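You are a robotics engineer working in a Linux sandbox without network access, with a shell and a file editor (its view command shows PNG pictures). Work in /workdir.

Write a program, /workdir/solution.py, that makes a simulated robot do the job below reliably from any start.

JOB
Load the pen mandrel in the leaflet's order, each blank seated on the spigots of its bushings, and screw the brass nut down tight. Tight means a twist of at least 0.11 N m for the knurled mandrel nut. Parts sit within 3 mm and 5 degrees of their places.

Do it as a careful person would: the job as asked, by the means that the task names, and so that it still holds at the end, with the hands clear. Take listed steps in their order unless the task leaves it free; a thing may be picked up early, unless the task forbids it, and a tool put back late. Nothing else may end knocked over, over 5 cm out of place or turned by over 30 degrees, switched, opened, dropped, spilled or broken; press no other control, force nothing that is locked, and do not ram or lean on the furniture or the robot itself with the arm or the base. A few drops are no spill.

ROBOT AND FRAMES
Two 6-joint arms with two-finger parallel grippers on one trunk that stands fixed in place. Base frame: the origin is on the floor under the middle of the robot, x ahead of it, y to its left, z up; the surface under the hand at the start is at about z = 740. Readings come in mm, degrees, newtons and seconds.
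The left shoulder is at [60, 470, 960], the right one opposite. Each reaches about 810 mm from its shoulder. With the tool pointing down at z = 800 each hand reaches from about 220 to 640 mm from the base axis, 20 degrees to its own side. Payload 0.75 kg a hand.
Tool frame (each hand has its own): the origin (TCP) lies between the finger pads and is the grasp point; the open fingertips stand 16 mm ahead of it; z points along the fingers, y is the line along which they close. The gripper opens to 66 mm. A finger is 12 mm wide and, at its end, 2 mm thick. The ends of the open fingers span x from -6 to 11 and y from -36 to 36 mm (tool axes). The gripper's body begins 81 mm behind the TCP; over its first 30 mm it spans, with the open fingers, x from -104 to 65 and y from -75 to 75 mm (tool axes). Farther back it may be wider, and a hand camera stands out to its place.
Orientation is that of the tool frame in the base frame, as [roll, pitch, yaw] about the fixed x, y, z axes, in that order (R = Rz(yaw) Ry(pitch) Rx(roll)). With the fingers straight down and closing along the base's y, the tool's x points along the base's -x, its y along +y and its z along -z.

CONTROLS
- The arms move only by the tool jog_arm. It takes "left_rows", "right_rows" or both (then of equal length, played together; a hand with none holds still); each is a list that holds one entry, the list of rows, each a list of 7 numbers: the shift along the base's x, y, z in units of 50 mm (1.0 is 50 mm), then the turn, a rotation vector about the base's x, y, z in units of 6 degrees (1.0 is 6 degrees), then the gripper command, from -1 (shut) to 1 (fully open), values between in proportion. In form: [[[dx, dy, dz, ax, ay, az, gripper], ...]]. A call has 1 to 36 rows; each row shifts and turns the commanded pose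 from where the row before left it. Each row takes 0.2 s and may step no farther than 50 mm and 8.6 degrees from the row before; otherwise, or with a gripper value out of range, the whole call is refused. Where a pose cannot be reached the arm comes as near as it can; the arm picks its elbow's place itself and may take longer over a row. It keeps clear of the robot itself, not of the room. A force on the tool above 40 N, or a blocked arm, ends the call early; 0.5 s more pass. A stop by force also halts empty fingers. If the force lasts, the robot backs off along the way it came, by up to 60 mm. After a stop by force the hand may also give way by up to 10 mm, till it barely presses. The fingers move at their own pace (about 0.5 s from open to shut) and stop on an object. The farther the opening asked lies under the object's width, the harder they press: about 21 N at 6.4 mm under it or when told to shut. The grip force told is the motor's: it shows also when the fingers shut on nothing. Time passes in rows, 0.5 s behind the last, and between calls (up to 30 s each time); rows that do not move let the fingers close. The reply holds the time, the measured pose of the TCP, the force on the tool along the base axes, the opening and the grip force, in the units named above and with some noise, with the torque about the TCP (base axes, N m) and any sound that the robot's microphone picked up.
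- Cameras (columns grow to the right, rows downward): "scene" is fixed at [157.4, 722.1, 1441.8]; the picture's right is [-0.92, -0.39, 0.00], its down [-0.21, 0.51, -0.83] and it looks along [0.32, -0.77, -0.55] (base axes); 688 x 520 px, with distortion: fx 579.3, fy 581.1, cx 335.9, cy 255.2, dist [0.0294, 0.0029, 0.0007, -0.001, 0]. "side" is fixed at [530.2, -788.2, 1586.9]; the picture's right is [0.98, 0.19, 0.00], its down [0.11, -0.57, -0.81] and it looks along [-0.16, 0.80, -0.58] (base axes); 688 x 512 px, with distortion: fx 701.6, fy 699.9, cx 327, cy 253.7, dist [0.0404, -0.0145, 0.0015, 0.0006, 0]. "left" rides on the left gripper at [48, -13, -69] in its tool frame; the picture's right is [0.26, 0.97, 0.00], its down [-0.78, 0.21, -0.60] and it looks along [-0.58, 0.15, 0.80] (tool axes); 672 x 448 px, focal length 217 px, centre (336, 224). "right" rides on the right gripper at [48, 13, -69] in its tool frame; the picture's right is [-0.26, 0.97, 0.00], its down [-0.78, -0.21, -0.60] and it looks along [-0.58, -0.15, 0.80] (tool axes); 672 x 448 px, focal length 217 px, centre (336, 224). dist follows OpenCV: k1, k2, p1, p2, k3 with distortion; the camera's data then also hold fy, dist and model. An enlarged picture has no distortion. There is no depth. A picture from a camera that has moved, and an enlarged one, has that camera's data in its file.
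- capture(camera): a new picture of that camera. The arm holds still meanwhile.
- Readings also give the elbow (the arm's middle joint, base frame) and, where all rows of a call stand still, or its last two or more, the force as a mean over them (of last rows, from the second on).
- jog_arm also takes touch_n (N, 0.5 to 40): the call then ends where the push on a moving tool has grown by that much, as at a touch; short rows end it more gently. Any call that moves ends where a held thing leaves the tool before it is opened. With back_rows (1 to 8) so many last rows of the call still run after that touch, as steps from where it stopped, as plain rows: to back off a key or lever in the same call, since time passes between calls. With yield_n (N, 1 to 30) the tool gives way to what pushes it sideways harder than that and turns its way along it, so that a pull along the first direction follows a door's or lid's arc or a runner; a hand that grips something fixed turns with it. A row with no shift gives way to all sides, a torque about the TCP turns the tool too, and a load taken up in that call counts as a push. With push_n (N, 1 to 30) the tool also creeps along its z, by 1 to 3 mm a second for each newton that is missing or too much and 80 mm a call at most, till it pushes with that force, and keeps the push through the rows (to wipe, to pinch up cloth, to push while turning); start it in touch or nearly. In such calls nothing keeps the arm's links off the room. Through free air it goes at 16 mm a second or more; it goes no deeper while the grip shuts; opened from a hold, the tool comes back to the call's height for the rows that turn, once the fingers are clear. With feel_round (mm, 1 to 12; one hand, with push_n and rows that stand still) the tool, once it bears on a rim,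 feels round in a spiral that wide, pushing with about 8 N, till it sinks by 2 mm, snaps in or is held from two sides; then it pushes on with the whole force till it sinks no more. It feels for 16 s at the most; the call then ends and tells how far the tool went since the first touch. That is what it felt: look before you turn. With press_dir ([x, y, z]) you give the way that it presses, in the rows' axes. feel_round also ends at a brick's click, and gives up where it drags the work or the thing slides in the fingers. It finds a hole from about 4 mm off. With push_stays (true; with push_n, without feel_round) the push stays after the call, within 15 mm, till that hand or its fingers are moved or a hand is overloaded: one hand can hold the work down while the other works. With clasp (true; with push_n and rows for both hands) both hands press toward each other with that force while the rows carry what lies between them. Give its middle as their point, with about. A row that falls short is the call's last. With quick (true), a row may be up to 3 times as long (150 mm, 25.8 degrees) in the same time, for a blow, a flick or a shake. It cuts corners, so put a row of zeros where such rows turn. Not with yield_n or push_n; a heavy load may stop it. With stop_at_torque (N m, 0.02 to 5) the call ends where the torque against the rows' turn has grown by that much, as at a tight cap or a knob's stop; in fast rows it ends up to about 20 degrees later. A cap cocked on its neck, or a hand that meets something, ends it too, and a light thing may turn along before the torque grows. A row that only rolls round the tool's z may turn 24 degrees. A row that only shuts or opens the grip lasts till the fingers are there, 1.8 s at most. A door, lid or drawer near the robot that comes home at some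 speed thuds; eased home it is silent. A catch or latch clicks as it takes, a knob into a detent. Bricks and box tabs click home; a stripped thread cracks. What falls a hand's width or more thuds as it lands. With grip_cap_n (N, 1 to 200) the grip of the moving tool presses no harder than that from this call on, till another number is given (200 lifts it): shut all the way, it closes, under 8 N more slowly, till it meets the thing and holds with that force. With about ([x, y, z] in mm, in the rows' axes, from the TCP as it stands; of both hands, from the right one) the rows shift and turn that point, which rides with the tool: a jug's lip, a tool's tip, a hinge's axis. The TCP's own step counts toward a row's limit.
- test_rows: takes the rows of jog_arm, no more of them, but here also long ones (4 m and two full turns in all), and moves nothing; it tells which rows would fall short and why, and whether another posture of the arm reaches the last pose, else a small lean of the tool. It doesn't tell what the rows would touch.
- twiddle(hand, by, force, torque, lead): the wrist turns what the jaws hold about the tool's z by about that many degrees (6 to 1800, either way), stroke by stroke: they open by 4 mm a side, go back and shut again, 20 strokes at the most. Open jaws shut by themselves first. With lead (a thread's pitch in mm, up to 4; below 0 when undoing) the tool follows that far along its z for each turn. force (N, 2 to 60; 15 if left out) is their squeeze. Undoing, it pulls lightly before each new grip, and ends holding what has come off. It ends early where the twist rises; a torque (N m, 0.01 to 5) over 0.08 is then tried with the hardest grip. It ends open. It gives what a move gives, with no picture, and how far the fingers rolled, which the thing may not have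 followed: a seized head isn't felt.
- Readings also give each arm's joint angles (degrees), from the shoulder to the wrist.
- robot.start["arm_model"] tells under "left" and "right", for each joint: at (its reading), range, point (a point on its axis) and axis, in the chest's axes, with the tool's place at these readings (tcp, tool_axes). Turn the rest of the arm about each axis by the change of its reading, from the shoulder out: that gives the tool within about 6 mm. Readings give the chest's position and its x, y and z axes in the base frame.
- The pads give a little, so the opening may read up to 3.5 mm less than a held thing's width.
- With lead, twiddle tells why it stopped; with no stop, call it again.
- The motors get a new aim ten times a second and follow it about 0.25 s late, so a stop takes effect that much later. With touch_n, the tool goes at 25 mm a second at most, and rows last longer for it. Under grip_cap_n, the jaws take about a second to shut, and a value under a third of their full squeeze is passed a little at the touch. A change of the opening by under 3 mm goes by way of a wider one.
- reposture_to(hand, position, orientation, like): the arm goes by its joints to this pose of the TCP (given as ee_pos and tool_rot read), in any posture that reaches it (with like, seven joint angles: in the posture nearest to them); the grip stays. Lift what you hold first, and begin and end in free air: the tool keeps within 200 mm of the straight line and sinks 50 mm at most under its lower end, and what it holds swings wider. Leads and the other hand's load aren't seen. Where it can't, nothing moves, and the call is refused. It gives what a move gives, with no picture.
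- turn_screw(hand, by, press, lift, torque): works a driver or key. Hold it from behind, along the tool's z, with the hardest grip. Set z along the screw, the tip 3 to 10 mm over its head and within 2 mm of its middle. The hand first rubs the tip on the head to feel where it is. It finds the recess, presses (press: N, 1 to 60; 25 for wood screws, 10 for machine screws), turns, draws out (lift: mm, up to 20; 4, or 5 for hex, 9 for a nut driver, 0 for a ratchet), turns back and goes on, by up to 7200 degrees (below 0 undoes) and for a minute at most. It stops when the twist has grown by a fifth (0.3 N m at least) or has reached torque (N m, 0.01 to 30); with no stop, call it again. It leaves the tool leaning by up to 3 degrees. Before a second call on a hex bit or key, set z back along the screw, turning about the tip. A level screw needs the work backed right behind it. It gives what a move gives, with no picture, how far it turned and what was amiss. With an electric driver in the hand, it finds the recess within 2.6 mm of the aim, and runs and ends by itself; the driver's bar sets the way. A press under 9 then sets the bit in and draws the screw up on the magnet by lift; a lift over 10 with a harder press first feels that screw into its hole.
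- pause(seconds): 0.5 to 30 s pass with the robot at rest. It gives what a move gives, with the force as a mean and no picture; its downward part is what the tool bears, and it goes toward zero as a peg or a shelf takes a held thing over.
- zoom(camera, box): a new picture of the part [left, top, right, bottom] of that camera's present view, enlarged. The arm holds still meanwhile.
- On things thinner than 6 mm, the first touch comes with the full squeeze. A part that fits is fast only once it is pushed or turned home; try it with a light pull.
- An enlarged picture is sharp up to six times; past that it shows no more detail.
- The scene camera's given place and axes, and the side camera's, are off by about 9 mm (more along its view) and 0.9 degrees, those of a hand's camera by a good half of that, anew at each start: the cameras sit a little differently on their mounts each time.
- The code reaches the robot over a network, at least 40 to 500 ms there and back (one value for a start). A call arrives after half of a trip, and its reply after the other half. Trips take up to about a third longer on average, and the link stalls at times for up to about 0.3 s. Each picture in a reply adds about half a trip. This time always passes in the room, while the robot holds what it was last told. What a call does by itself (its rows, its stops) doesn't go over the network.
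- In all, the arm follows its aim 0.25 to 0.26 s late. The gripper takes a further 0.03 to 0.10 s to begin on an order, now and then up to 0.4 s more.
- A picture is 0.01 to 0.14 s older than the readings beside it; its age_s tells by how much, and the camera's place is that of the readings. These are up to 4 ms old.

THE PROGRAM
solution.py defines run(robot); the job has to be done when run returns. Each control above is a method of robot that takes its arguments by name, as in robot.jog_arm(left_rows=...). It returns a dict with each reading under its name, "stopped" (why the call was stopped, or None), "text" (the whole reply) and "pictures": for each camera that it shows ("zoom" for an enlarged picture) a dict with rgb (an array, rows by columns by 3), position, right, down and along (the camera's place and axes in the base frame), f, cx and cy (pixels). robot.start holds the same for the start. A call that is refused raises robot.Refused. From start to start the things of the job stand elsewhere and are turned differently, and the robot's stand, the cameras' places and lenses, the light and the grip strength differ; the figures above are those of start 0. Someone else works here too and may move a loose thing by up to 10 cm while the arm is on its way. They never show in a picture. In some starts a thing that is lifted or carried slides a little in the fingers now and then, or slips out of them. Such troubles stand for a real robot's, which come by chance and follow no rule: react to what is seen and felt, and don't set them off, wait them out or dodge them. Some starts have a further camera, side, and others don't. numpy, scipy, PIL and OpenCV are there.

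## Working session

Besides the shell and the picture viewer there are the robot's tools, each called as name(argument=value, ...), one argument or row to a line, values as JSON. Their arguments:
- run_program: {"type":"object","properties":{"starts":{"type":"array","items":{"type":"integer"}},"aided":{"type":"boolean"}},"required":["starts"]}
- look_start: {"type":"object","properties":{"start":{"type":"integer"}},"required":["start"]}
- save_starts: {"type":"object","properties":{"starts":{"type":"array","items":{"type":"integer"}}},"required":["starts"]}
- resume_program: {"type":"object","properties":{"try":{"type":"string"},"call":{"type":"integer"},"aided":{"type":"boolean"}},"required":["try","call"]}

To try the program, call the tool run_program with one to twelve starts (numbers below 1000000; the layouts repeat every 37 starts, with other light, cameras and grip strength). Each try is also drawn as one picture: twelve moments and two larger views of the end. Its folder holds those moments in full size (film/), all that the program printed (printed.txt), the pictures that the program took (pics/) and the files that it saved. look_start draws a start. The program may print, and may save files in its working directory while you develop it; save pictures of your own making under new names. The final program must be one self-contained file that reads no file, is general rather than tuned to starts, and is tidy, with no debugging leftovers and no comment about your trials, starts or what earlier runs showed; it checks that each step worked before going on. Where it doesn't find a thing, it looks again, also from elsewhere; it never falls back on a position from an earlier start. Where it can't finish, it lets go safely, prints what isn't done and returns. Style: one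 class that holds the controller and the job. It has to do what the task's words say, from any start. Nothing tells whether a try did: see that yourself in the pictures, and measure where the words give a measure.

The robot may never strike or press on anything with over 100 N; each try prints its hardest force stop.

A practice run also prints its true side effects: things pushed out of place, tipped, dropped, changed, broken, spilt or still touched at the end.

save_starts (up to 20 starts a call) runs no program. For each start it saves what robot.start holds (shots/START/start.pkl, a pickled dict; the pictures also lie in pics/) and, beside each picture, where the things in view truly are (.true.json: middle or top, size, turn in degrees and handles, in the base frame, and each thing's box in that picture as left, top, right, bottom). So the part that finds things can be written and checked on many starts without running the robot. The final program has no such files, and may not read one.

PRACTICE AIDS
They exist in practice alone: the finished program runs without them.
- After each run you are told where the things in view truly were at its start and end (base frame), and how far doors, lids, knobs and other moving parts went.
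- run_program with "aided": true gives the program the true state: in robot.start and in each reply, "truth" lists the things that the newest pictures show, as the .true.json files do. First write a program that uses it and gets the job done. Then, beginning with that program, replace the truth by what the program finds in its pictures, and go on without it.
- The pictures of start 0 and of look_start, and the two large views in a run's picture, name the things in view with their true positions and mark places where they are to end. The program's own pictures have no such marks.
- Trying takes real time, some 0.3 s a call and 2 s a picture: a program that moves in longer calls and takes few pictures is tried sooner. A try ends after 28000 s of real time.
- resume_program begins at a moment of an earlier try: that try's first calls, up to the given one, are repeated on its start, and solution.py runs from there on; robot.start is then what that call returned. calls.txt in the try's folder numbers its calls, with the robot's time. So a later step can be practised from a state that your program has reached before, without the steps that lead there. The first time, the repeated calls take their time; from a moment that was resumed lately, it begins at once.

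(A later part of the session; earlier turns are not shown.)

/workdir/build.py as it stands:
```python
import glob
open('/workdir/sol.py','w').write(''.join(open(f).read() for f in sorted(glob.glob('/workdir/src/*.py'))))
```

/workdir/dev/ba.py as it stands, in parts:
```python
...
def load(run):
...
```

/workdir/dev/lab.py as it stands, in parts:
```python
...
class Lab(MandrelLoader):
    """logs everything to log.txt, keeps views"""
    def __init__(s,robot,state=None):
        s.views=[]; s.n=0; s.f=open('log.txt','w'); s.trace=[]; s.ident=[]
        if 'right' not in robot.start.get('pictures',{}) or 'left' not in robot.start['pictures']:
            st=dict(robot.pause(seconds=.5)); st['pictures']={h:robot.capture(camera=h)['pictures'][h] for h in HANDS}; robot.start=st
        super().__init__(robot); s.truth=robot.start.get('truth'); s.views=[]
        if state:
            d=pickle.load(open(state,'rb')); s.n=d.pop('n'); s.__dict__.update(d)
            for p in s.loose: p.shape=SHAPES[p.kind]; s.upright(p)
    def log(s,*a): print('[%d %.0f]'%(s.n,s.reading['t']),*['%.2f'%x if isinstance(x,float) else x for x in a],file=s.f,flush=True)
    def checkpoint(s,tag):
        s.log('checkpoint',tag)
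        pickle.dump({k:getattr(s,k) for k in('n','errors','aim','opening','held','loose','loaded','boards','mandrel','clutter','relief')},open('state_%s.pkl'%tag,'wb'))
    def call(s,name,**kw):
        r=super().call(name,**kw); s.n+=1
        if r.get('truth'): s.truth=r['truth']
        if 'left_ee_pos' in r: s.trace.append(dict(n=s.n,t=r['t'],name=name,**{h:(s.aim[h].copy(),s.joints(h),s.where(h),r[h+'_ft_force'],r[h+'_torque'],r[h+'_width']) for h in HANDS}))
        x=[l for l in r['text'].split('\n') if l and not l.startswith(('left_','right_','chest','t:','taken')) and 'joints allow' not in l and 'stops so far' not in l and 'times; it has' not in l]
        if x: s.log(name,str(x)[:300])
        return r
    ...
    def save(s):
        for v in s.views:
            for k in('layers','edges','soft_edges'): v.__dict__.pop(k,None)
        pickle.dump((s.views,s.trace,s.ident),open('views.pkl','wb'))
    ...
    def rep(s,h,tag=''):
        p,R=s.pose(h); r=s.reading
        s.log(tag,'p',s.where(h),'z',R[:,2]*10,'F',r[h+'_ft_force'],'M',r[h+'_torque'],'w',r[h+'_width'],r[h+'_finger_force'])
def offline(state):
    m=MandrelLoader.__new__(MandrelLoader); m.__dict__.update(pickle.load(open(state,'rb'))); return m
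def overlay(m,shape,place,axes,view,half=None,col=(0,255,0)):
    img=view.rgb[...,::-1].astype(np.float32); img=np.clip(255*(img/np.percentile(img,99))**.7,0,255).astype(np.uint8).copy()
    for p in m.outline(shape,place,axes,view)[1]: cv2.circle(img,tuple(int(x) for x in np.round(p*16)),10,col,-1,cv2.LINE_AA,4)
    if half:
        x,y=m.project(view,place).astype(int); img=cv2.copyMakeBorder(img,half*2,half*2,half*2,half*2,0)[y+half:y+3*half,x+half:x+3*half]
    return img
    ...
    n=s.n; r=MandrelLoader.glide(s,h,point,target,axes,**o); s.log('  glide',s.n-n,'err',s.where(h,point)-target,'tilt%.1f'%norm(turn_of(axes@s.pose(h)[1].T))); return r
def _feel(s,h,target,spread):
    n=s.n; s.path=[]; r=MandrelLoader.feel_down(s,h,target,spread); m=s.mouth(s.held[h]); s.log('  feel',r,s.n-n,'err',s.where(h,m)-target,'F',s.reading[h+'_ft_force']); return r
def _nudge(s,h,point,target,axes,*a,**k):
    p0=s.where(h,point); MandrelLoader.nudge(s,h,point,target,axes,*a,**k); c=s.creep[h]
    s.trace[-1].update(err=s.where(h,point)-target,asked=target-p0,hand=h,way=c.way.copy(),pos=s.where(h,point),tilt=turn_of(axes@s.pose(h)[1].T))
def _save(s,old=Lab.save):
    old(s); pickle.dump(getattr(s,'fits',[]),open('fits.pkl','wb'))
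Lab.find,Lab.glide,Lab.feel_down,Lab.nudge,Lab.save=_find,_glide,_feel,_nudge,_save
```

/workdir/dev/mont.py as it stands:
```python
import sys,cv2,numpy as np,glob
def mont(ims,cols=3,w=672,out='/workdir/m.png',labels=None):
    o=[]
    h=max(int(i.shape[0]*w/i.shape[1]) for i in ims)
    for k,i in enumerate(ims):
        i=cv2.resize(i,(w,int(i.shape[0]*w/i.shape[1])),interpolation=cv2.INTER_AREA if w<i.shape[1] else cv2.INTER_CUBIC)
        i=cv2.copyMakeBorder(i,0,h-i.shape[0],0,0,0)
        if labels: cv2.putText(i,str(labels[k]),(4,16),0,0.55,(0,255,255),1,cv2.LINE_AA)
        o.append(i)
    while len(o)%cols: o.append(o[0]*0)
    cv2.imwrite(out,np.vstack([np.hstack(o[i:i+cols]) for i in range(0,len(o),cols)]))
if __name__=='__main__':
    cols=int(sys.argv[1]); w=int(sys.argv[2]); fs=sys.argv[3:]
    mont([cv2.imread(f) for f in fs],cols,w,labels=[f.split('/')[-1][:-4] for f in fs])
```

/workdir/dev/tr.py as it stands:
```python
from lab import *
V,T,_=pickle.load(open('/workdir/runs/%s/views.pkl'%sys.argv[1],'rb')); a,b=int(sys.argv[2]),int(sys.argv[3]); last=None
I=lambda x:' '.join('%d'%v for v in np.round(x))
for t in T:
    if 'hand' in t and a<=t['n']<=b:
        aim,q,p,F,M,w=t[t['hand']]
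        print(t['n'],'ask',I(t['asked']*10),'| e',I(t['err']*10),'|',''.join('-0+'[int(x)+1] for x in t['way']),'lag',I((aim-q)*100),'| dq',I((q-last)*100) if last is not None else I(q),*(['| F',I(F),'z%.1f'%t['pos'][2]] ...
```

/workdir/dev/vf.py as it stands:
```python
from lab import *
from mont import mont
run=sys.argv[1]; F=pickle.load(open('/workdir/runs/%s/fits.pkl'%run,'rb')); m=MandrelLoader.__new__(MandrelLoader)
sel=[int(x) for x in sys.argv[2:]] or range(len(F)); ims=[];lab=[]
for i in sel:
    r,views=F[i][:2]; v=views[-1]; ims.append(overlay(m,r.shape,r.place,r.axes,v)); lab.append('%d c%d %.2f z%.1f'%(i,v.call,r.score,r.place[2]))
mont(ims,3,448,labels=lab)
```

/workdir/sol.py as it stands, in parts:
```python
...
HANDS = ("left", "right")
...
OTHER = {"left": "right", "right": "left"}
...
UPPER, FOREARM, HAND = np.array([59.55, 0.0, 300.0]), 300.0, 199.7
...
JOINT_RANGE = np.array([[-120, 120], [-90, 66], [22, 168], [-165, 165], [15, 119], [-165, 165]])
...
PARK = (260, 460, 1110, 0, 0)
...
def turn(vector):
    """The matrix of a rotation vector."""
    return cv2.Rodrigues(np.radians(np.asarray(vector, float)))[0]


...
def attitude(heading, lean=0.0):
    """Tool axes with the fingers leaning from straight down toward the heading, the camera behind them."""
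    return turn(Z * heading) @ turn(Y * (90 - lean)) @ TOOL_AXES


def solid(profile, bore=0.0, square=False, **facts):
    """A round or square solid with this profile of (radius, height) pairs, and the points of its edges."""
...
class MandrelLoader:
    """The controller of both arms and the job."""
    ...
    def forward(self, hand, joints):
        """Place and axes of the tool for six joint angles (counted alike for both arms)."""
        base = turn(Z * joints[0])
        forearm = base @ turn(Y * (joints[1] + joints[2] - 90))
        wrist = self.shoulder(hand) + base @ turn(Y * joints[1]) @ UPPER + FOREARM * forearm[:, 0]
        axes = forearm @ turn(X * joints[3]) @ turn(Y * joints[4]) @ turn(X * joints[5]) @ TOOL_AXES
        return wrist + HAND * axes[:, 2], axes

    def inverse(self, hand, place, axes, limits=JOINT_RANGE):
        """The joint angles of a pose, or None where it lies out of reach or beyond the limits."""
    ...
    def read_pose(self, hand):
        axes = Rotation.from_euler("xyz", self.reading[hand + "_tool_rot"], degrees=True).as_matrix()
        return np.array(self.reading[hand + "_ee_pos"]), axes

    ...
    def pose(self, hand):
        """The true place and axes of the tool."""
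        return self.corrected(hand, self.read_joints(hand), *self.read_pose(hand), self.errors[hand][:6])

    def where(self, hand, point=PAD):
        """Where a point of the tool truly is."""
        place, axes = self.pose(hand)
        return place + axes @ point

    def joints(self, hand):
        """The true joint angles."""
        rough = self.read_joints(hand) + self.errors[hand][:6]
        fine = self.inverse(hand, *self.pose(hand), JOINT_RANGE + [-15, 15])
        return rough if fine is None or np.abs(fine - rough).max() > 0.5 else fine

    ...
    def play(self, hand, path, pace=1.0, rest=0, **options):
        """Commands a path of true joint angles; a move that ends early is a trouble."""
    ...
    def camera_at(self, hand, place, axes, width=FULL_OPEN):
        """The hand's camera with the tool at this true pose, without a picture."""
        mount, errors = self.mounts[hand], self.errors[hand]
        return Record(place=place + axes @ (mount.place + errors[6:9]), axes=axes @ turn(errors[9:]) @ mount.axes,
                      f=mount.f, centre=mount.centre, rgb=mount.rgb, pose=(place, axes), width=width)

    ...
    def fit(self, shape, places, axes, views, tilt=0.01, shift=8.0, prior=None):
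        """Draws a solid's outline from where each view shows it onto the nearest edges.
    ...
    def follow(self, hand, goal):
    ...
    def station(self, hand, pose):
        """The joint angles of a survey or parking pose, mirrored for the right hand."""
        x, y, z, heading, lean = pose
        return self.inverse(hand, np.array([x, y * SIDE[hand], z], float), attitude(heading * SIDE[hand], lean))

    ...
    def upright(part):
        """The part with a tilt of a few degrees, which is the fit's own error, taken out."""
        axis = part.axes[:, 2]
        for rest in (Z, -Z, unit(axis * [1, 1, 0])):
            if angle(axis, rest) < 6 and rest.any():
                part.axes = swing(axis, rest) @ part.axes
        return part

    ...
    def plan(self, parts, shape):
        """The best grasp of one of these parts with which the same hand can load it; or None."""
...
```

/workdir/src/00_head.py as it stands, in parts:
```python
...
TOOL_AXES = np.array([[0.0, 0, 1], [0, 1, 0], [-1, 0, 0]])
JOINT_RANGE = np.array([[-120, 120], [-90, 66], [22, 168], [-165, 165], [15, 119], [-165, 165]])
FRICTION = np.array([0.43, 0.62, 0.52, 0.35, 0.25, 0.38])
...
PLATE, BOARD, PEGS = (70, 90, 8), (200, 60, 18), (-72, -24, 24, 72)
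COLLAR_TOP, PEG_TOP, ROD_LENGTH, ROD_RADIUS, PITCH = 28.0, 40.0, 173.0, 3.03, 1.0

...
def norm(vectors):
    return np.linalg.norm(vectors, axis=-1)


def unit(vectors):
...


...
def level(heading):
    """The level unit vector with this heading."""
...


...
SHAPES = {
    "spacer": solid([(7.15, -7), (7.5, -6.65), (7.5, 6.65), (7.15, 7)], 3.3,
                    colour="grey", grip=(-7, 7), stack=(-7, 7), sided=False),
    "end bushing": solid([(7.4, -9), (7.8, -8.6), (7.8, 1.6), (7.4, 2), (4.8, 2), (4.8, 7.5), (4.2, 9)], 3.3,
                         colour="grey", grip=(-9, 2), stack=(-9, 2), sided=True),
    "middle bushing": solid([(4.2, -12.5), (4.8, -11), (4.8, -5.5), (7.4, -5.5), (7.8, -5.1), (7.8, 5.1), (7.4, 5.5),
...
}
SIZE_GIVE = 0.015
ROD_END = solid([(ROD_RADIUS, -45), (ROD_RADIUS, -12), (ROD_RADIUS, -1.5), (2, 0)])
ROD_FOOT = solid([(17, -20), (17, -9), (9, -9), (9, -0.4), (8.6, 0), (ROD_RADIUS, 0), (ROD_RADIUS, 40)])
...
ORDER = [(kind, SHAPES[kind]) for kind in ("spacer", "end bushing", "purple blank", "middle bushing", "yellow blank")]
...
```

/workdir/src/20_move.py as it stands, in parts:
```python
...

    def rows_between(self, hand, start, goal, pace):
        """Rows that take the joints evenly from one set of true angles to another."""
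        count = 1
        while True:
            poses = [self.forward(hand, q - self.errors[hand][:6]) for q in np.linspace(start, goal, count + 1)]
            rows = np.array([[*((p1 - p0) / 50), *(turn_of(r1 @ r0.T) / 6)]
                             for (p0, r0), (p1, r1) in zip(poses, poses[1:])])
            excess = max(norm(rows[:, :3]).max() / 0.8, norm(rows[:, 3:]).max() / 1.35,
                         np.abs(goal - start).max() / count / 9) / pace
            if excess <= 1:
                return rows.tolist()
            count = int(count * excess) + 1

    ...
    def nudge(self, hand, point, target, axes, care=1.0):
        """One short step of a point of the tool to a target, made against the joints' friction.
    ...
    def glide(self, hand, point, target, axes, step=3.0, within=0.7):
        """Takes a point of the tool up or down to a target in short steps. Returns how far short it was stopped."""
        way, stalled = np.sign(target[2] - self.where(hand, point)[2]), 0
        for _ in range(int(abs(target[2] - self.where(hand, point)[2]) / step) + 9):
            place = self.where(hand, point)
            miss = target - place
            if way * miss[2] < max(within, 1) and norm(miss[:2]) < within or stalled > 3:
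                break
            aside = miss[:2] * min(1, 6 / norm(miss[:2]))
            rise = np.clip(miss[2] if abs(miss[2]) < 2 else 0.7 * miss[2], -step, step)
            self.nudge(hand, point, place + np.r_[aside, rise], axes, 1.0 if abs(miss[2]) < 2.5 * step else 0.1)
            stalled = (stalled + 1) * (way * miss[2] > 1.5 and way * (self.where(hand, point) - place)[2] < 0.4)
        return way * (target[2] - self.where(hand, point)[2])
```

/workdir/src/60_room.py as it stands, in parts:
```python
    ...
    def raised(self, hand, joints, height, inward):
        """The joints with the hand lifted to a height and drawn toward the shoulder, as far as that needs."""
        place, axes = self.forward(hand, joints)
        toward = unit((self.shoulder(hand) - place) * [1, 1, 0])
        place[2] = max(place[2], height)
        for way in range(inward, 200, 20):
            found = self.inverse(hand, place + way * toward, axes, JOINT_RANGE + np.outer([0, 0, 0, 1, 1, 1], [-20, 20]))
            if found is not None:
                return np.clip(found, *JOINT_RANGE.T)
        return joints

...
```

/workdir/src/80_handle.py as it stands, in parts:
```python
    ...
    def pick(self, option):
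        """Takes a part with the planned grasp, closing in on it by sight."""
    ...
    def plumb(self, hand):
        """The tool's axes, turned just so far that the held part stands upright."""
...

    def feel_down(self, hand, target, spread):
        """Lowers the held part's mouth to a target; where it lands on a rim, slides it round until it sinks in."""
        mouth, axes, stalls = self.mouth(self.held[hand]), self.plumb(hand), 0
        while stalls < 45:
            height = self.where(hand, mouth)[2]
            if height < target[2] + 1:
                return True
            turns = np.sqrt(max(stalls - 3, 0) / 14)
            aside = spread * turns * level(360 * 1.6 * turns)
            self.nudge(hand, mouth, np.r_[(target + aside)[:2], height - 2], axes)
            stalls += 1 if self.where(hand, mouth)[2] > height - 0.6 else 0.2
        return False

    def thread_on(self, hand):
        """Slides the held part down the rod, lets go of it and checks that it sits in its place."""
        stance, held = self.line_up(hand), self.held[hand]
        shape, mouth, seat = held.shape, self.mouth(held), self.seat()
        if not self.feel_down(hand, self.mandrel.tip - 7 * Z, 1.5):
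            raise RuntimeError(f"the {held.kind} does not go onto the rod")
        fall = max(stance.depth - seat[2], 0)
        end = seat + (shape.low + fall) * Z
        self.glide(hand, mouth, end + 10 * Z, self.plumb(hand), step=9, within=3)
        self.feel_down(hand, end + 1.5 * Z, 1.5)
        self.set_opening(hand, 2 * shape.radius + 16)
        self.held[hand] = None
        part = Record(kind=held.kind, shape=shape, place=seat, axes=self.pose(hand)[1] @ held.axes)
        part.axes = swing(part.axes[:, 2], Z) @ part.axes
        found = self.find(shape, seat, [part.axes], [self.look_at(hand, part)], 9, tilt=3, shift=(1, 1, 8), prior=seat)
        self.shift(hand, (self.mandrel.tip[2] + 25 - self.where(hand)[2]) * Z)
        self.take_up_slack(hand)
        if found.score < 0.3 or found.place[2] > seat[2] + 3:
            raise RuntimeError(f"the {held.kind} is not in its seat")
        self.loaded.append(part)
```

```bash
cd /workdir/dev; cat > t16.py <<'E'
from lab import *
m=MandrelLoader.__new__(MandrelLoader)
F=pickle.load(open('/workdir/runs/023_start12/fits.pkl','rb')); r,views,place,post,reach,o=F[4]
def ev(p):
    rt,rr,L,c,f=p
    sh=solid([(rr,-45),(rr,-L),(rt,-L+.01),(rt,-c),(f,0)])
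    return MandrelLoader.fit(m,sh,[r.place]*2,UPRIGHT,views,shift=5,prior=r.place)
p=np.array([3,3,12,1.5,2.]); best=ev(p)
for it in range(3):
    for i,st in enumerate([.05,.05,.25,.15,.1]):
        for d in(-1,1):
            while True:
                q=p.copy(); q[i]+=d*st/(1+it); e=ev(q)
                if e.score>best.score: p,best=q,e
                else: break
    print(np.round(p,2).tolist(),round(best.score,3),best.place,round(best.size*100,2))
from mont import mont
mont([overlay(m,best.shape,best.place,best.axes,v) for v in views],2,672)
E
python3 t16.py
```

```text
[3.05, 3.1, 11.25, 1.5, 2.0] 0.755 [398.2 117.  938.7] -0.52
[3.05, 3.08, 11.25, 1.5, 2.0] 0.76 [398.2 117.2 938.8] -0.4
[3.05, 3.08, 11.25, 1.5, 2.03] 0.76 [398.2 117.1 938.8] -0.41
```

View /workdir/m.png

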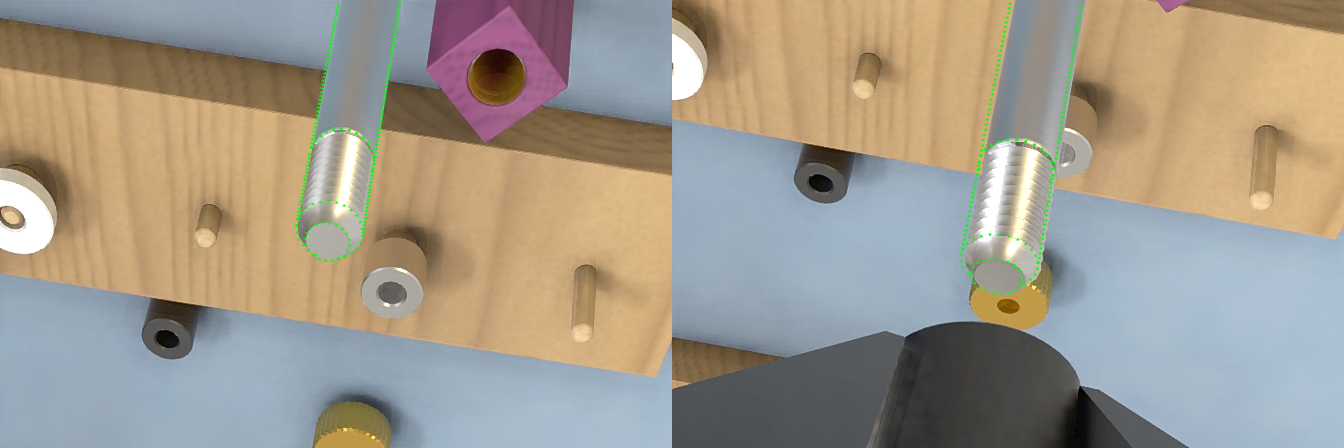

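```bash
cd /workdir; python3 - <<'E'
p='src/00_head.py'; s=open(p).read()
s=s.replace("= 28.0, 40.0, 173.0, 3.03, 1.0","= 30.0, 40.0, 171.0, 3.0, 1.0")
s=s.replace("(ROD_RADIUS, -12),","(ROD_RADIUS, -11),").replace("SIZE_GIVE = 0.015","SIZE_GIVE = 0.01")
open(p,'w').write(s)
p='src/20_move.py'; s=open(p).read()
s=s.replace("aside = miss[:2] * min(1, 6 / norm(miss[:2]))","aside = miss[:2] * 6 / max(norm(miss[:2]), 6)")
open(p,'w').write(s)
p='src/80_handle.py'; s=open(p).read()
i=s.index('    def feel_down'); j=s.index('    def thread_on')
s=s[:i]+'''    def feel_down(self, hand, rim, depth):
        """Lowers the held part's mouth so far past a rim; where it lands on the rim, slides it round until it sinks in.

        The camera judges distance worst, so the height at which it lands tells where along the sight the rim lies.
        """
        mouth, axes, stalls = self.mouth(self.held[hand]), self.plumb(hand), 0
        sight = self.camera_at(hand, *self.pose(hand)).place - rim
        centre, height = rim, self.where(hand, mouth)[2]
        while height > rim[2] - depth:
            if stalls > 45:
                return False
            turns = np.sqrt(max(stalls - 5, 0) / 14)
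            self.nudge(hand, mouth, np.r_[(centre + 1.5 * turns * level(580 * turns))[:2], height - 2], axes)
            sunk = height - self.where(hand, mouth)[2]
            height -= sunk
            stalls += 1 if sunk < 0.6 else 0.2
            if abs(sunk) < 0.3 and 2 < stalls < 5:
                centre = rim + sight * np.clip(height - rim[2], -2, 2) / sight[2]
        return True

'''+s[j:]
s=s.replace("self.feel_down(hand, self.mandrel.tip - 7 * Z, 1.5)","self.feel_down(hand, self.mandrel.tip, 6)")
s=s.replace('''        self.glide(hand, mouth, end + 10 * Z, self.plumb(hand), step=9, within=3)
        self.feel_down(hand, end + 1.5 * Z, 1.5)
''','''        self.glide(hand, mouth, end + (3 if fall > 8 else 10) * Z, self.plumb(hand), step=9, within=3)
        if fall <= 8:
            self.feel_down(hand, end + 7 * Z, 4.5)
''')
open(p,'w').write(s)
p='dev/lab.py'; s=open(p).read()
i=s.index('def _feel'); j=s.index('def _nudge')
s=s[:i]+'''def _feel(s,h,rim,depth):
    n=s.n; r=MandrelLoader.feel_down(s,h,rim,depth); m=s.mouth(s.held[h]); zs=np.array([t['pos'][2] for t in s.trace if t['n']>n and 'pos' in t])-rim[2]
    st=zs[1:][np.abs(np.diff(zs))<.3] if len(zs)>1 else []
    s.log('  feel',r,s.n-n,'err',s.where(h,m)-rim,'stall',len(st),float(np.median(st)) if len(st) else '','F',s.reading[h+'_ft_force'],'sight',unit(s.camera_at(h,*s.pose(h)).place-rim)); return r
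'''+s[j:]
s=s.replace("            for p in s.loose: p.shape=SHAPES[p.kind]; s.upright(p)\n","            for p in s.loose: p.shape=SHAPES[p.kind]; s.upright(p)\n            for p,(k,sh) in zip(s.loaded,ORDER): p.shape=sh\n")
open(p,'w').write(s)
E
python3 build.py
cat > solution.py <<'E'
import sys; sys.path.insert(0,'/workdir/dev')
from lab import *
def run(robot):
    m=Lab(robot,'/workdir/runs/018_start12/state_survey.pkl'); m.mandrel.tip[2]-=2
    try:
        while len(m.loaded)<8:
            kind,shape=ORDER[len(m.loaded)]
            o=m.plan([p for p in m.loose if p.kind==kind],shape); m.log('PLAN',kind,o.hand,o.heading,o.lean,float(o.cost))
            m.pick(o); m.rep(o.hand,'picked'); m.thread_on(o.hand); m.checkpoint('p%d'%len(m.loaded))
    except RuntimeError as e: m.log('TROUBLE',e)
    finally: m.save()
E
```

```text
(no output)
```

resume_program(
  try="018_start12",
  call=77,
)

```text
start 12: the program ran to its end; ended at 295 s after 149 calls; force stops 0; side effects: none; picture: runs/024_start12/film.png
truly, at the start (base frame, mm): black spacer middle [237.0, 337.0, 747.0], turned 49.0 degrees; end bushing middle [440.0, 340.0, 749.0], turned 84.0 degrees; purple pen blank middle [420.0, 39.0, 766.0], turned -43.0 degrees; middle bushing middle [344.0, 54.0, 752.0], turned -23.0 degrees; yellow pen blank middle [328.0, 208.0, 762.0], turned 137.0 degrees; end bushing middle [407.0, -30.0, 767.0], turned -90.0 degrees; black spacer middle [346.0, -78.0, 747.0], turned -5.0 degrees; nylon washer middle [311.0, -30.0, 768.0], turned -90.0 degrees; knurled mandrel nut middle [403.0, -112.0, 748.0], turned -109.0 degrees; maple peg middle [273.0, -203.0, 784.0], turned -90.0 degrees; maple peg middle [328.0, -203.0, 784.0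], turned -90.0 degrees; maple peg middle [383.0, -203.0, 784.0], turned -90.0 degrees; right peg board middle [383.0, -30.0, 760.0], turned -90.0 degrees; left peg board middle [383.0, 270.0, 760.0], turned -90.0 degrees; maple peg middle [273.0, -257.0, 784.0], turned -90.0 degrees; maple peg middle [328.0, -257.0, 784.0], turned -90.0 degrees
truly, at the end (base frame, mm): black spacer middle [398.0, 120.0, 777.0], turned 76.0 degrees; end bushing middle [398.0, 120.0, 793.0], turned 64.0 degrees; purple pen blank middle [420.0, 39.0, 766.0], turned -43.0 degrees; middle bushing middle [344.0, 54.0, 752.0], turned -23.0 degrees; yellow pen blank middle [328.0, 208.0, 762.0], turned 137.0 degrees; end bushing middle [407.0, -30.0, 767.0], turned -90.0 degrees; black spacer middle [346.0, -78.0, 747.0], turned -5.0 degrees; nylon washer middle [311.0, -30.0, 768.0], turned -90.0 degrees; knurled mandrel nut middle [403.0, -112.0, 748.0], turned -109.0 degrees; mug tree post middle [363.0, -580.0, 862.0], turned -90.0 degrees; right peg board middle [383.0, -30.0, 760.0], turned -90.0 degrees; leaflet middle [660.0, 169.0, 873.0], turned -89.0 degrees; left peg board middle [383.0, 270.0, 760.0], turned -90.0 degrees; maple peg middle [383.0, -203.0, 784.0], turned -90.0 degrees; maple peg middle [328.0, -203.0, 784.0], turned -90.0 degrees; mug tree foot middle [348.0, -400.0, 751.0], turned -90.0 degrees
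```

```bash
cd /workdir; cat runs/024_start12/log.txt | grep -v glide | cut -c1-150 | head -70
```

```text
[77 148] PLAN spacer left 240 30 1.68
[79 156]   fit refit 1 sc 0.83 sz0.0 d [0.4 0.1 0.4] tilt0.3 tool [32.  -5.3 63.1]
[88 163]   fit refit 2 sc 0.84 sz0.0 d [ 0.1  0.1 -0.1] tilt0.3 tool [13.5  1.2 30.3]
[105 179] picked p [237.6 336.8 795.5] z [-2.6 -4.3 -8.7] F [0.3, 0.7, -4.7] M [0.01, -0.11, 0.01] w 13.30 29.70
[107 183]   fit look_in_hand 1 sc 0.85 sz-0.1 d [ 1.3 -1.   0.6] tilt0.7 tool [ 2.9  1.4 12.1]
[108 183]   fit line_up 1 sc 0.74 sz-0.2 d [-0.3  0.1 -0.7] tilt0.0 tool [21.1 -5.2 54.9]
[113 187]   fit line_up 2 sc 0.78 sz0.1 d [-0.3 -0.2 -0.3] tilt0.0 tool [11.4  2.3 27.9]
[114 187]   fit look_in_hand 1 sc 0.81 sz-0.0 d [-0.1 -0.1 -0.1] tilt1.5 tool [ 2.9  1.3 12.2]
[124 196]   feel True 10 err [-0.5  0.5 -7.3] stall 0  F [2.7, -1.2, 2.3] sight [-0.   0.8  0.5]
[138 208]   fit thread_on 1 sc 0.60 sz0.1 d [0.4 0.2 0.8] tilt0.3 tool [31.4  5.1 63.6]
[139 211] checkpoint p1
[139 211] PLAN end bushing left 270 35 0.65
[141 215]   fit refit 1 sc 0.61 sz0.1 d [-0.3  1.   0.3] tilt1.6 tool [41.9 -1.2 58. ]
[151 223]   fit refit 2 sc 0.57 sz0.4 d [ 0.1 -0.3 -0.6] tilt1.1 tool [13.5  0.4 27.8]
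[164 236] picked p [440.1 339.3 795.6] z [-0.  -5.8 -8.1] F [0.0, -0.2, -4.3] M [0.02, -0.1, 0.0] w 14.30 30.20
[166 239]   fit look_in_hand 1 sc 0.58 sz0.0 d [ 1.5 -0.3  1.2] tilt1.3 tool [ 1.4  1.5 10.1]
[167 239]   fit line_up 1 sc 0.78 sz0.0 d [0.4 0.1 0. ] tilt0.0 tool [22.7 -2.2 44. ]
[175 246]   fit line_up 2 sc 0.78 sz-0.0 d [-0.3 -0.2 -0.1] tilt0.0 tool [13.8  0.8 26.8]
[176 246]   fit look_in_hand 1 sc 0.59 sz0.0 d [ 0.1  0.2 -0.3] tilt0.6 tool [ 1.7  1.6 10.1]
[205 272]   feel True 29 err [ 0.4  1.1 -6.1] stall 17 -0.64 F [-0.1, 0.6, 2.8] sight [-0.1  0.9  0.4]
[221 285]   fit thread_on 1 sc 0.70 sz0.3 d [0.2 0.4 1.1] tilt0.3 tool [20.2  3.4 37.3]
[222 288] checkpoint p2
[222 288] PLAN purple blank left 0 30 0.63
[223 295] jog_arm ['left hand out of reach, approached as far as the arm can: row 26 (row 26: the arm is stretched; short by 4.0 mm and 4.0 degrees)']
[223 295] TROUBLE the left arm stopped: out of reach
```

```bash
cd /workdir/dev; python3 vf.py 024_start12 8 11 12 13 7 6; python3 tr.py 024_start12 177 205 F | cut -d'|' -f1,2,5 | cut -c1-150 | head -40
```

```text
177 ask -9 1 -20 | e -3 -1 2 | F 6 -3 0 z949.7
178 ask 3 1 -20 | e -2 -4 19 | F 4 -3 0 z949.7
179 ask 2 4 -20 | e -7 3 2 | F 4 -3 0 z947.8
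180 ask 7 -3 -20 | e -3 -3 20 | F 2 -1 1 z947.9
181 ask 2 32 -20 | e -16 11 -8 | F 0 0 -2 z945.1
182 ask 16 -11 -20 | e 5 -8 17 | F 4 -3 -1 z944.8
183 ask -5 8 -20 | e -1 -6 2 | F 5 -3 1 z943.0
184 ask 1 6 -20 | e -5 2 -3 | F 5 -4 1 z940.6
185 ask 5 -2 -20 | e -4 -6 14 | F 5 -3 0 z940.1
186 ask 4 6 -20 | e 0 -11 13 | F 7 -5 2 z939.4
187 ask 1 12 -20 | e -1 -13 19 | F 6 -4 1 z939.3
188 ask -4 13 -20 | e 4 -12 20 | F 7 -6 3 z939.3
189 ask -4 6 -20 | e 4 -7 19 | F 5 -5 4 z939.2
190 ask 1 5 -20 | e -2 -4 21 | F 2 -3 0 z939.3
191 ask 7 5 -20 | e -6 -6 20 | F 3 -2 1 z939.3
192 ask 9 10 -20 | e -9 -10 20 | F 0 -2 1 z939.3
193 ask 9 16 -20 | e -8 -16 19 | F 1 -3 2 z939.3
194 ask 5 20 -20 | e -5 -20 20 | F 3 -5 1 z939.2
195 ask 1 22 -20 | e -3 -21 21 | F 5 -7 1 z939.4
196 ask -3 21 -20 | e 2 -19 22 | F 6 -9 1 z939.5
197 ask -7 17 -20 | e 7 -16 20 | F 8 -7 2 z939.5
198 ask -10 12 -20 | e 4 -7 26 | F 5 -6 1 z940.1
199 ask -6 2 -20 | e 6 -1 20 | F 3 -4 3 z940.1
200 ask -6 -4 -20 | e 4 5 22 | F 3 -4 2 z940.3
201 ask -2 -10 -20 | e -8 12 21 | F -1 0 6 z940.5
202 ask 13 -16 -20 | e -11 15 20 | F -5 4 3 z940.5
203 ask 16 -17 -20 | e 2 5 -21 | F -3 2 1 z936.4
204 ask -1 -5 -20 | e 4 4 11 | F -2 2 1 z935.5
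205 ask -3 -5 -20 | e 4 -2 4 | F 0 1 3 z933.9
```

View /workdir/m.png

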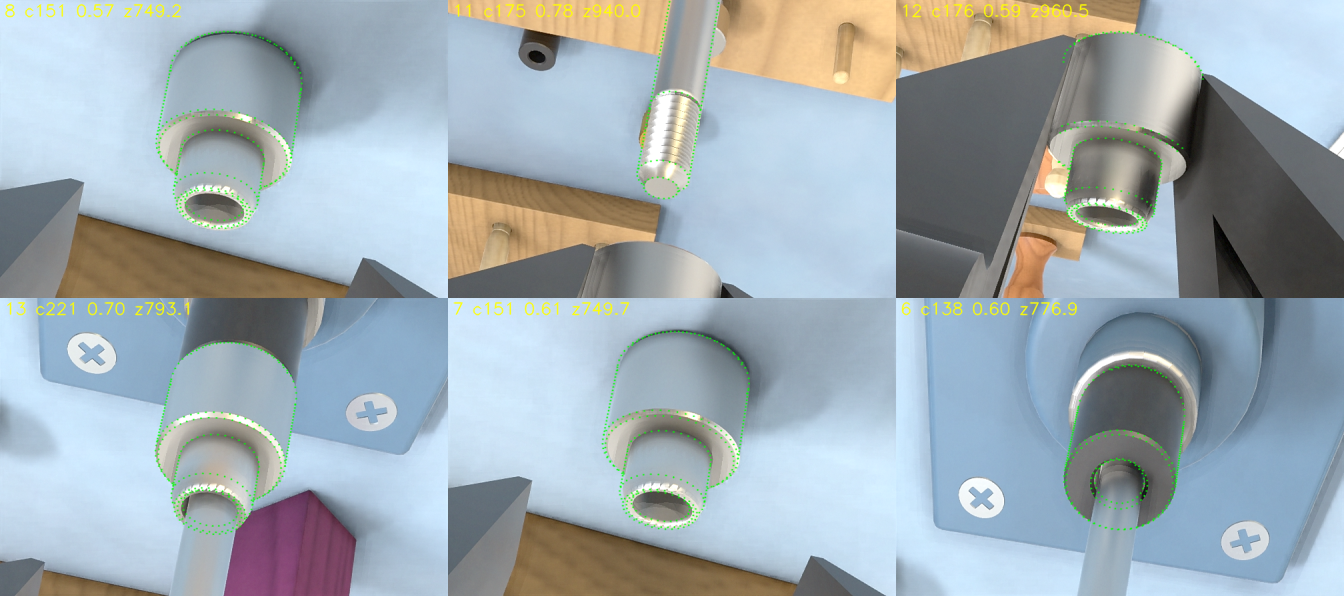

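```bash
cd /workdir; python3 - <<'E'
p='src/00_head.py'; s=open(p).read()
s=s.replace("[22, 168]","[30, 168]")
open(p,'w').write(s)
p='src/80_handle.py'; s=open(p).read()
i=s.index('    def feel_down'); j=s.index('    def thread_on')
s=s[:i]+'''    def feel_down(self, hand, rim, depth):
        """Lowers the held part's mouth so far past a rim; where it lands on the rim, tries a little to the side."""
        mouth, axes = self.mouth(self.held[hand]), self.plumb(hand)
        for attempt in range(16):
            aim = rim + 0.7 * np.sqrt(attempt) * level(137.5 * attempt)
            self.glide(hand, mouth, aim + 2.5 * Z, axes, within=0.9)
            if self.glide(hand, mouth, aim - (depth + 2) * Z, axes, step=2, within=2) < 2:
                return True
        return False

'''+s[j:]
s=s.replace("self.feel_down(hand, end + 7 * Z, 4.5)","self.feel_down(hand, end + 7 * Z, 4.5)")
open(p,'w').write(s)
E
python3 build.py
cat > solution.py <<'E'
import sys; sys.path.insert(0,'/workdir/dev')
from lab import *
def run(robot):
    m=Lab(robot,'/workdir/runs/024_start12/state_p2.pkl')
    try:
        while len(m.loaded)<8:
            kind,shape=ORDER[len(m.loaded)]
            o=m.plan([p for p in m.loose if p.kind==kind],shape); m.log('PLAN',kind,o.hand,o.heading,o.lean,float(o.cost))
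            m.pick(o); m.rep(o.hand,'picked'); m.thread_on(o.hand); m.checkpoint('p%d'%len(m.loaded))
    except RuntimeError as e: m.log('TROUBLE',e)
    finally: m.save()
E
tail -4 runs/024_start12/calls.txt | cut -c1-100; head -3 runs/024_start12/calls.txt | cut -c1-100; grep -c . runs/024_start12/calls.txt
```

```text
223 284.7 s jog_arm
224 284.9 s zoom
225 287.8 s jog_arm
226 295.0 s jog_arm
1 4.6 s jog_arm
2 5.5 s jog_arm
3 8.3 s jog_arm
226
```

```bash
cd /workdir; python3 - <<'E'
import sys; sys.path.insert(0,'dev')
p='dev/lab.py'; s=open(p).read()
s=s.replace("s.n=d.pop('n');","s.n=d.pop('n')+3;")
open(p,'w').write(s)
from lab import *
f='runs/024_start12/state_p2.pkl'; d=pickle.load(open(f,'rb')); d['n']=225; pickle.dump(d,open(f,'wb'))
E
cat > dev/lg.sh <<'E'
#!/bin/bash
# lg.sh RUN [grep -v pattern] [lines]
grep -vE "${2:-glide}" /workdir/runs/$1/log.txt | sed -e 's/  */ /g' -e 's/\[ /[/g' -e 's/look_in_hand/hand/' | cut -c1-150 | tail -${3:-70}
E
chmod +x dev/lg.sh
```

```text
(no output)
```

resume_program(
  try="024_start12",
  call=225,
)

```text
start 12: the program ran to its end; ended at 297 s after 4 calls; force stops 0; side effects: none; picture: runs/025_start12/film.png
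truly, at the start (base frame, mm): black spacer middle [237.0, 337.0, 747.0], turned 49.0 degrees; end bushing middle [440.0, 340.0, 749.0], turned 84.0 degrees; purple pen blank middle [420.0, 39.0, 766.0], turned -43.0 degrees; middle bushing middle [344.0, 54.0, 752.0], turned -23.0 degrees; yellow pen blank middle [328.0, 208.0, 762.0], turned 137.0 degrees; end bushing middle [407.0, -30.0, 767.0], turned -90.0 degrees; black spacer middle [346.0, -78.0, 747.0], turned -5.0 degrees; nylon washer middle [311.0, -30.0, 768.0], turned -90.0 degrees; knurled mandrel nut middle [403.0, -112.0, 748.0], turned -109.0 degrees; maple peg middle [273.0, -203.0, 784.0], turned -90.0 degrees; maple peg middle [328.0, -203.0, 784.0], turned -90.0 degrees; maple peg middle [383.0, -203.0, 784.0], turned -90.0 degrees; right peg board middle [383.0, -30.0, 760.0], turned -90.0 degrees; left peg board middle [383.0, 270.0, 760.0], turned -90.0 degrees; maple peg middle [273.0, -257.0, 784.0], turned -90.0 degrees; maple peg middle [328.0, -257.0, 784.0], turned -90.0 degrees
truly, at the end (base frame, mm): black spacer middle [398.0, 120.0, 777.0], turned 76.0 degrees; end bushing middle [398.0, 120.0, 793.0], turned 64.0 degrees; purple pen blank middle [420.0, 39.0, 766.0], turned -43.0 degrees; middle bushing middle [344.0, 54.0, 752.0], turned -23.0 degrees; yellow pen blank middle [328.0, 208.0, 762.0], turned 137.0 degrees; end bushing middle [407.0, -30.0, 767.0], turned -90.0 degrees; black spacer middle [346.0, -78.0, 747.0], turned -5.0 degrees; nylon washer middle [311.0, -30.0, 768.0], turned -90.0 degrees; knurled mandrel nut middle [403.0, -112.0, 748.0], turned -109.0 degrees; mug tree post middle [363.0, -580.0, 862.0], turned -90.0 degrees; right peg board middle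 [383.0, -30.0, 760.0], turned -90.0 degrees; leaflet middle [660.0, 169.0, 873.0], turned -89.0 degrees; left peg board middle [383.0, 270.0, 760.0], turned -90.0 degrees; maple peg middle [383.0, -203.0, 784.0], turned -90.0 degrees; maple peg middle [328.0, -203.0, 784.0], turned -90.0 degrees; mug tree foot middle [348.0, -400.0, 751.0], turned -90.0 degrees
```

```bash
cd /workdir; dev/lg.sh 025_start12
```

```text
[228 289] PLAN purple blank left 0 30 0.88
[229 297] jog_arm ['left hand out of reach, approached as far as the arm can: row 26 (row 26: the arm is stretched; short by 4.0 mm and 4.0 degrees)']
[229 297] TROUBLE the left arm stopped: out of reach
```

```bash
cd /workdir/dev; cat > t17.py <<'E'
from lab import *
m=offline('/workdir/runs/024_start12/state_p2.pkl')
V,T,_=pickle.load(open('/workdir/runs/025_start12/views.pkl','rb'))
print([ (t['n'],t['left'][0],t['left'][1]) for t in T])
start=m.aim['left']; m.joints=lambda h:start; m.reading={'left_width':36}
o=m.plan([p for p in m.loose if p.kind=='purple blank'],SHAPES['purple blank']); print(o.path)
m.play=lambda h,path,**k: print(np.array([start]+path)); m.take_up_slack=lambda h:0
m.follow('left',o.path[-1])
E
python3 t17.py | cut -c1-250
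```

```text
[(229, array([ -60.3,   59.5,   39.1,   28.5,   91.2, -109.5]), array([-59. ,  52.2,  16. ,  29.4, 119.1, -81. ]))]
[array([ -60.3,   63.4,   41.1,   28.5,   86. , -112.3]), array([ -60.3,   61.2,   40.5,   28.5,   88.4, -111. ]), array([ -60.3,   59.5,   39.1,   28.5,   91.2, -109.5])]
[[ -33.3   17.4   92.   -37.3   61.9   79.5]
 [ -33.3   14.5   83.6  -34.4   71.1   72.3]
 [ -33.3   14.5   83.6  -34.4   71.1   72.3]
 [ -61.    45.4   30.2   30.7  111.6  -98.6]
 [ -61.    45.4   30.2   30.7  111.6  -98.6]
 [ -60.3   59.5   39.1   28.5   91.2 -109.5]]
```

```bash
cd /workdir; python3 - <<'E'
p='dev/lab.py'; s=open(p).read()
s=s.replace("""        r=super().call(name,**kw); s.n+=1
""","""        r=super().call(name,**kw); s.n+=1
        s.rowlog=getattr(s,'rowlog',[]); s.rowlog.append((name,kw,{k:v for k,v in r.items() if k not in('pictures','truth')}))
""")
s=s.replace("old(s); pickle.dump(getattr(s,'fits',[]),open('fits.pkl','wb'))","old(s); pickle.dump(getattr(s,'fits',[]),open('fits.pkl','wb')); pickle.dump(({k:v for k,v in s.robot.start.items() if k not in('pictures','truth')},s.rowlog),open('rows.pkl','wb'))")
open(p,'w').write(s)
E
cat > solution.py <<'E'
import sys; sys.path.insert(0,'/workdir/dev')
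from lab import *
def run(robot):
    m=Lab(robot); rng=np.random.default_rng(int(abs(robot.start['left_ee_pos'][0]*10)))
    try:
        for h in HANDS:
            m.play(OTHER[h],[m.station(OTHER[h],PARK)],rest=2); n=0
            while n<40:
                q=m.station(h,(rng.uniform(250,520),rng.uniform(60,450),rng.uniform(1010,1080),rng.uniform(-150,90),rng.uniform(-20,50)))
                if q is None or q[2]<50 or q[4]<30 or abs(q[3])>90: continue
                path=np.linspace(m.aim[h],q,12)
                if min(m.forward(h,x)[0][2] for x in path)<995: continue
                m.play(h,[q],rest=3); n+=1
    except RuntimeError as e: m.log('TROUBLE',e)
    finally: m.save()
E
```

```text
(no output)
```

run_program(
  starts=[12],
)

```text
start 12: the program ran to its end; ended at 290 s after 82 calls; force stops 0; side effects: none; picture: runs/026_start12/film.png
truly, at the start (base frame, mm): black spacer middle [237.0, 337.0, 747.0], turned 49.0 degrees; end bushing middle [440.0, 340.0, 749.0], turned 84.0 degrees; purple pen blank middle [420.0, 39.0, 766.0], turned -43.0 degrees; middle bushing middle [344.0, 54.0, 752.0], turned -23.0 degrees; yellow pen blank middle [328.0, 208.0, 762.0], turned 137.0 degrees; end bushing middle [407.0, -30.0, 767.0], turned -90.0 degrees; black spacer middle [346.0, -78.0, 747.0], turned -5.0 degrees; nylon washer middle [311.0, -30.0, 768.0], turned -90.0 degrees; knurled mandrel nut middle [403.0, -112.0, 748.0], turned -109.0 degrees; maple peg middle [273.0, -203.0, 784.0], turned -90.0 degrees; maple peg middle [328.0, -203.0, 784.0], turned -90.0 degrees; maple peg middle [383.0, -203.0, 784.0], turned -90.0 degrees; right peg board middle [383.0, -30.0, 760.0], turned -90.0 degrees; left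 peg board middle [383.0, 270.0, 760.0], turned -90.0 degrees; maple peg middle [273.0, -257.0, 784.0], turned -90.0 degrees; maple peg middle [328.0, -257.0, 784.0], turned -90.0 degrees
truly, at the end (base frame, mm): black spacer middle [237.0, 337.0, 747.0], turned 49.0 degrees; end bushing middle [440.0, 340.0, 749.0], turned 84.0 degrees; purple pen blank middle [420.0, 39.0, 766.0], turned -43.0 degrees; middle bushing middle [344.0, 54.0, 752.0], turned -23.0 degrees; yellow pen blank middle [328.0, 208.0, 762.0], turned 137.0 degrees; end bushing middle [407.0, -30.0, 767.0], turned -90.0 degrees; black spacer middle [346.0, -78.0, 747.0], turned -5.0 degrees; nylon washer middle [311.0, -30.0, 768.0], turned -90.0 degrees; knurled mandrel nut middle [403.0, -112.0, 748.0], turned -109.0 degrees; maple peg middle [383.0, -257.0, 784.0], turned -90.0 degrees; maple peg middle [328.0, -257.0, 784.0], turned -90.0 degrees; maple peg middle [383.0, -203.0, 784.0], turned -90.0 degrees; maple peg middle [328.0, -203.0, 784.0], turned -90.0 degrees; maple peg middle [273.0, -257.0, 784.0], turned -90.0 degrees; maple peg middle [273.0, -203.0, 784.0], turned -90.0 degrees; dowel board middle [328.0, -230.0, 749.0], turned -90.0 degrees
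```

```bash
cd /workdir/dev; cat > t18.py <<'E'
from lab import *
np.set_printoptions(precision=2,suppress=True)
st,R=pickle.load(open('/workdir/runs/026_start12/rows.pkl','rb'))
m=MandrelLoader.__new__(MandrelLoader); m.errors={h:np.zeros(12) for h in HANDS}
def feats(h,q):
    base=turn(Z*q[0]); fo=base@turn(Y*(q[1]+q[2]-90)); p,A=m.forward(h,q)
    ax=[Z,base[:,1],base[:,1],fo[:,0],(fo@turn(X*q[3]))[:,1],A[:,2]]
    vec=[base@turn(Y*q[1])@unit(UPPER),fo[:,0],A[:,2],A[:,0]]
    return np.array([[np.cross(v,-Z)@a for v in vec] for a in ax])
for h in HANDS:
    m.reading=st; p0,A0=m.read_pose(h); print(h,p0,st[h+'_tool_rot'])
    D=[]; dp=np.zeros(3); dR=np.eye(3)
    for name,kw,r in R:
        rows=kw.get(h+'_rows')
        if rows:
            for row in rows[0]: dp=dp+50*np.array(row[:3]); dR=turn(6*np.array(row[3:6]))@dR
            m.reading=r; D.append((dp.copy(),dR.copy(),m.joints(h)))
    Q=np.array([d[2] for d in D]); S=np.sign(np.diff(Q,axis=0)); Fe=np.array([feats(h,q) for q in Q])
    use=[[],[0,1,2,3],[1,2,3],[2,3],[2,3],[3]]
    def res(x,show=False):
        C=np.array([m.inverse(h,p0+x[:3]+d[0],d[1]@turn(x[3:])@A0,JOINT_RANGE+[-30,30]) for d in D]); L=(Q-C)[1:]; out=[]
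        for j in range(6):
            A=np.c_[S[:,j],Fe[1:,j,use[j]]]; c=np.linalg.lstsq(A,L[:,j],rcond=None)[0]; e=L[:,j]-A@c; out.append(e*(1 if j<3 else .5))
            if show: print(j,c,'rms %.2f'%e.std(),'mean lag %.2f'%L[:,j].mean())
        return np.concatenate(out)
    x=optimize.least_squares(res,np.zeros(6),diff_step=None,x_scale=1,loss='soft_l1',f_scale=.15).x; print('start offset',x); res(x,True)
E
python3 t18.py | cut -c1-200
```

```text
left [ 297.7  192.7 1093.5] [179.1, -0.7, 179.9]
start offset [-0.18  0.64  5.83 -0.86 -0.7   0.03]
0 [-0.2] rms 0.23 mean lag 0.02
1 [-0.46  0.87  0.42 -0.3  -0.21] rms 0.21 mean lag 0.68
2 [-0.34  0.66  0.37  0.32] rms 0.31 mean lag 0.55
3 [-0.05  0.67  0.13] rms 0.15 mean lag 0.04
4 [-0.    0.36 -0.1 ] rms 0.30 mean lag 0.10
5 [-0.16 -3.29] rms 0.28 mean lag 0.01
right [ 284.   -50.6 1091.3] [-178.9, -0.6, -179.6]
start offset [-2.49 -2.55 10.23  1.18 -0.6   0.01]
0 [-0.3] rms 0.18 mean lag 0.06
1 [-0.55  0.94  0.94  0.22  0.16] rms 0.31 mean lag 1.19
2 [-0.4   0.07  0.   -0.18] rms 0.26 mean lag 0.11
3 [-0.11  0.41  0.07] rms 0.13 mean lag 0.04
4 [0.   0.64 0.14] rms 0.14 mean lag 0.00
5 [-0.35 -3.17] rms 0.24 mean lag -0.00
```

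```bash
cd /workdir/dev; cat >> t18.py <<'E'
print('joint')
DD={}
for h in HANDS:
    m.reading=st; p0,A0=m.read_pose(h); q0=m.joints(h); D=[(np.zeros(3),np.eye(3),q0)]; dp=np.zeros(3); dR=np.eye(3)
    for name,kw,r in R:
        rows=kw.get(h+'_rows')
        if rows:
            for row in rows[0]: dp=dp+50*np.array(row[:3]); dR=turn(6*np.array(row[3:6]))@dR
            m.reading=r; D.append((dp.copy(),dR.copy(),m.joints(h)))
    Q=np.array([d[2] for d in D]); DD[h]=(p0,D,Q,np.vstack([np.zeros(6),np.sign(np.diff(Q,axis=0))]),np.array([feats(h,q) for q in Q]))
use=[[],[0,1,2],[1,2],[2],[2],[3]]
def res(x,show=False):
    L=[];S=[];Fe=[]
    for k,h in enumerate(HANDS):
        p0,D,Q,s,fe=DD[h]; C=np.array([m.inverse(h,p0+x[3*k:3*k+3]+d[0],d[1]@attitude(0),JOINT_RANGE+[-30,30]) for d in D]); L.append(Q-C);S.append(s);Fe.append(fe)
        if show: print('start lag',L[-1][0],'feat',fe[0,1],fe[0,2])
    L,S,Fe=map(np.concatenate,(L,S,Fe)); out=[]
    for j in range(6):
        A=np.c_[S[:,j],Fe[:,j,use[j]]]; c=np.linalg.lstsq(A,L[:,j],rcond=None)[0]; e=L[:,j]-A@c; out.append(e*(1 if j<3 else .5))
        if show: print(j,c,'rms %.2f'%e.std(),'mean lag %.2f'%L[:,j].mean(),'raw rms %.2f'%L[:,j].std(), np.percentile(e,[2,25,75,98]))
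    return np.concatenate(out)
x=optimize.least_squares(res,np.zeros(6),loss='soft_l1',f_scale=.15).x; print('start offset',x); res(x,True)
E
python3 t18.py | cut -c1-200 | sed -n '/joint/,$p'
```

```text
joint
start offset [-0.89  0.9   6.19 -1.25 -2.06  9.8 ]
start lag [-0.02  0.88  0.12  0.06  0.14  0.1 ] feat [ 0.23  0.99 -0.02 -0.65] [ 0.23  0.99 -0.02 -0.65]
start lag [-0.02  1.13  0.09  0.    0.03 -0.42] feat [ 0.64  0.95 -0.02 -0.48] [ 0.64  0.95 -0.02 -0.48]
0 [-0.26] rms 0.22 mean lag 0.06 raw rms 0.34 [-0.32 -0.07  0.17  0.68]
1 [-0.5   0.89  0.65 -0.07] rms 0.28 mean lag 0.88 raw rms 0.50 [-0.68 -0.15  0.15  0.55]
2 [-0.38  0.39  0.21] rms 0.31 mean lag 0.38 raw rms 0.49 [-0.57 -0.18  0.21  0.63]
3 [-0.09  0.39] rms 0.14 mean lag 0.07 raw rms 0.23 [-0.21 -0.04  0.2   0.31]
4 [-0.01  0.39] rms 0.25 mean lag 0.05 raw rms 0.26 [-0.43 -0.09  0.17  0.53]
5 [-0.36  5.8 ] rms 0.32 mean lag -0.15 raw rms 0.46 [-0.85 -0.32  0.17  0.45]
```

```bash
cd /workdir; python3 - <<'E'
p='src/00_head.py'; s=open(p).read()
s=s.replace("[30, 168]","[34, 168]")
open(p,'w').write(s)
p='src/20_move.py'; s=open(p).read()
s=s.replace('''    def rows_between(''','''    def command(self, hand, joints):
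        """The pose to command so that the arm, which sags at shoulder and elbow, takes these true joint angles."""
        upper, forearm = np.sin(np.radians([joints[1] + 11, joints[1] + joints[2]]))
        sag = np.array([0, 0.9 * upper + 0.65 * forearm, 0.4 * forearm, 0, 0, 0])
        return self.forward(hand, joints - sag - self.errors[hand][:6])

    def rows_between(''')
s=s.replace("[self.forward(hand, q - self.errors[hand][:6]) for q in","[self.command(hand, joints) for joints in")
open(p,'w').write(s)
p='src/60_room.py'; s=open(p).read()
s=s.replace('''            found = self.inverse(hand, place + way * toward, axes, JOINT_RANGE + np.outer([0, 0, 0, 1, 1, 1], [-20, 20]))
            if found is not None:
''','''            found = self.inverse(hand, place + way * toward, axes, JOINT_RANGE + np.outer([0, 0, 0, 1, 1, 1], [-20, 20]))
            if found is not None and found[2] > JOINT_RANGE[2, 0] + 10:
''')
open(p,'w').write(s)
E
python3 build.py
cat > solution.py <<'E'
import sys; sys.path.insert(0,'/workdir/dev')
from lab import *
def run(robot):
    m=Lab(robot,'/workdir/runs/024_start12/state_p2.pkl')
    try:
        while len(m.loaded)<8:
            kind,shape=ORDER[len(m.loaded)]
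            o=m.plan([p for p in m.loose if p.kind==kind],shape); m.log('PLAN',kind,o.hand,o.heading,o.lean,float(o.cost))
            m.pick(o); m.rep(o.hand,'picked'); m.thread_on(o.hand); m.checkpoint('p%d'%len(m.loaded))
    except RuntimeError as e: m.log('TROUBLE',e)
    finally: m.save()
E
```

```text
(no output)
```

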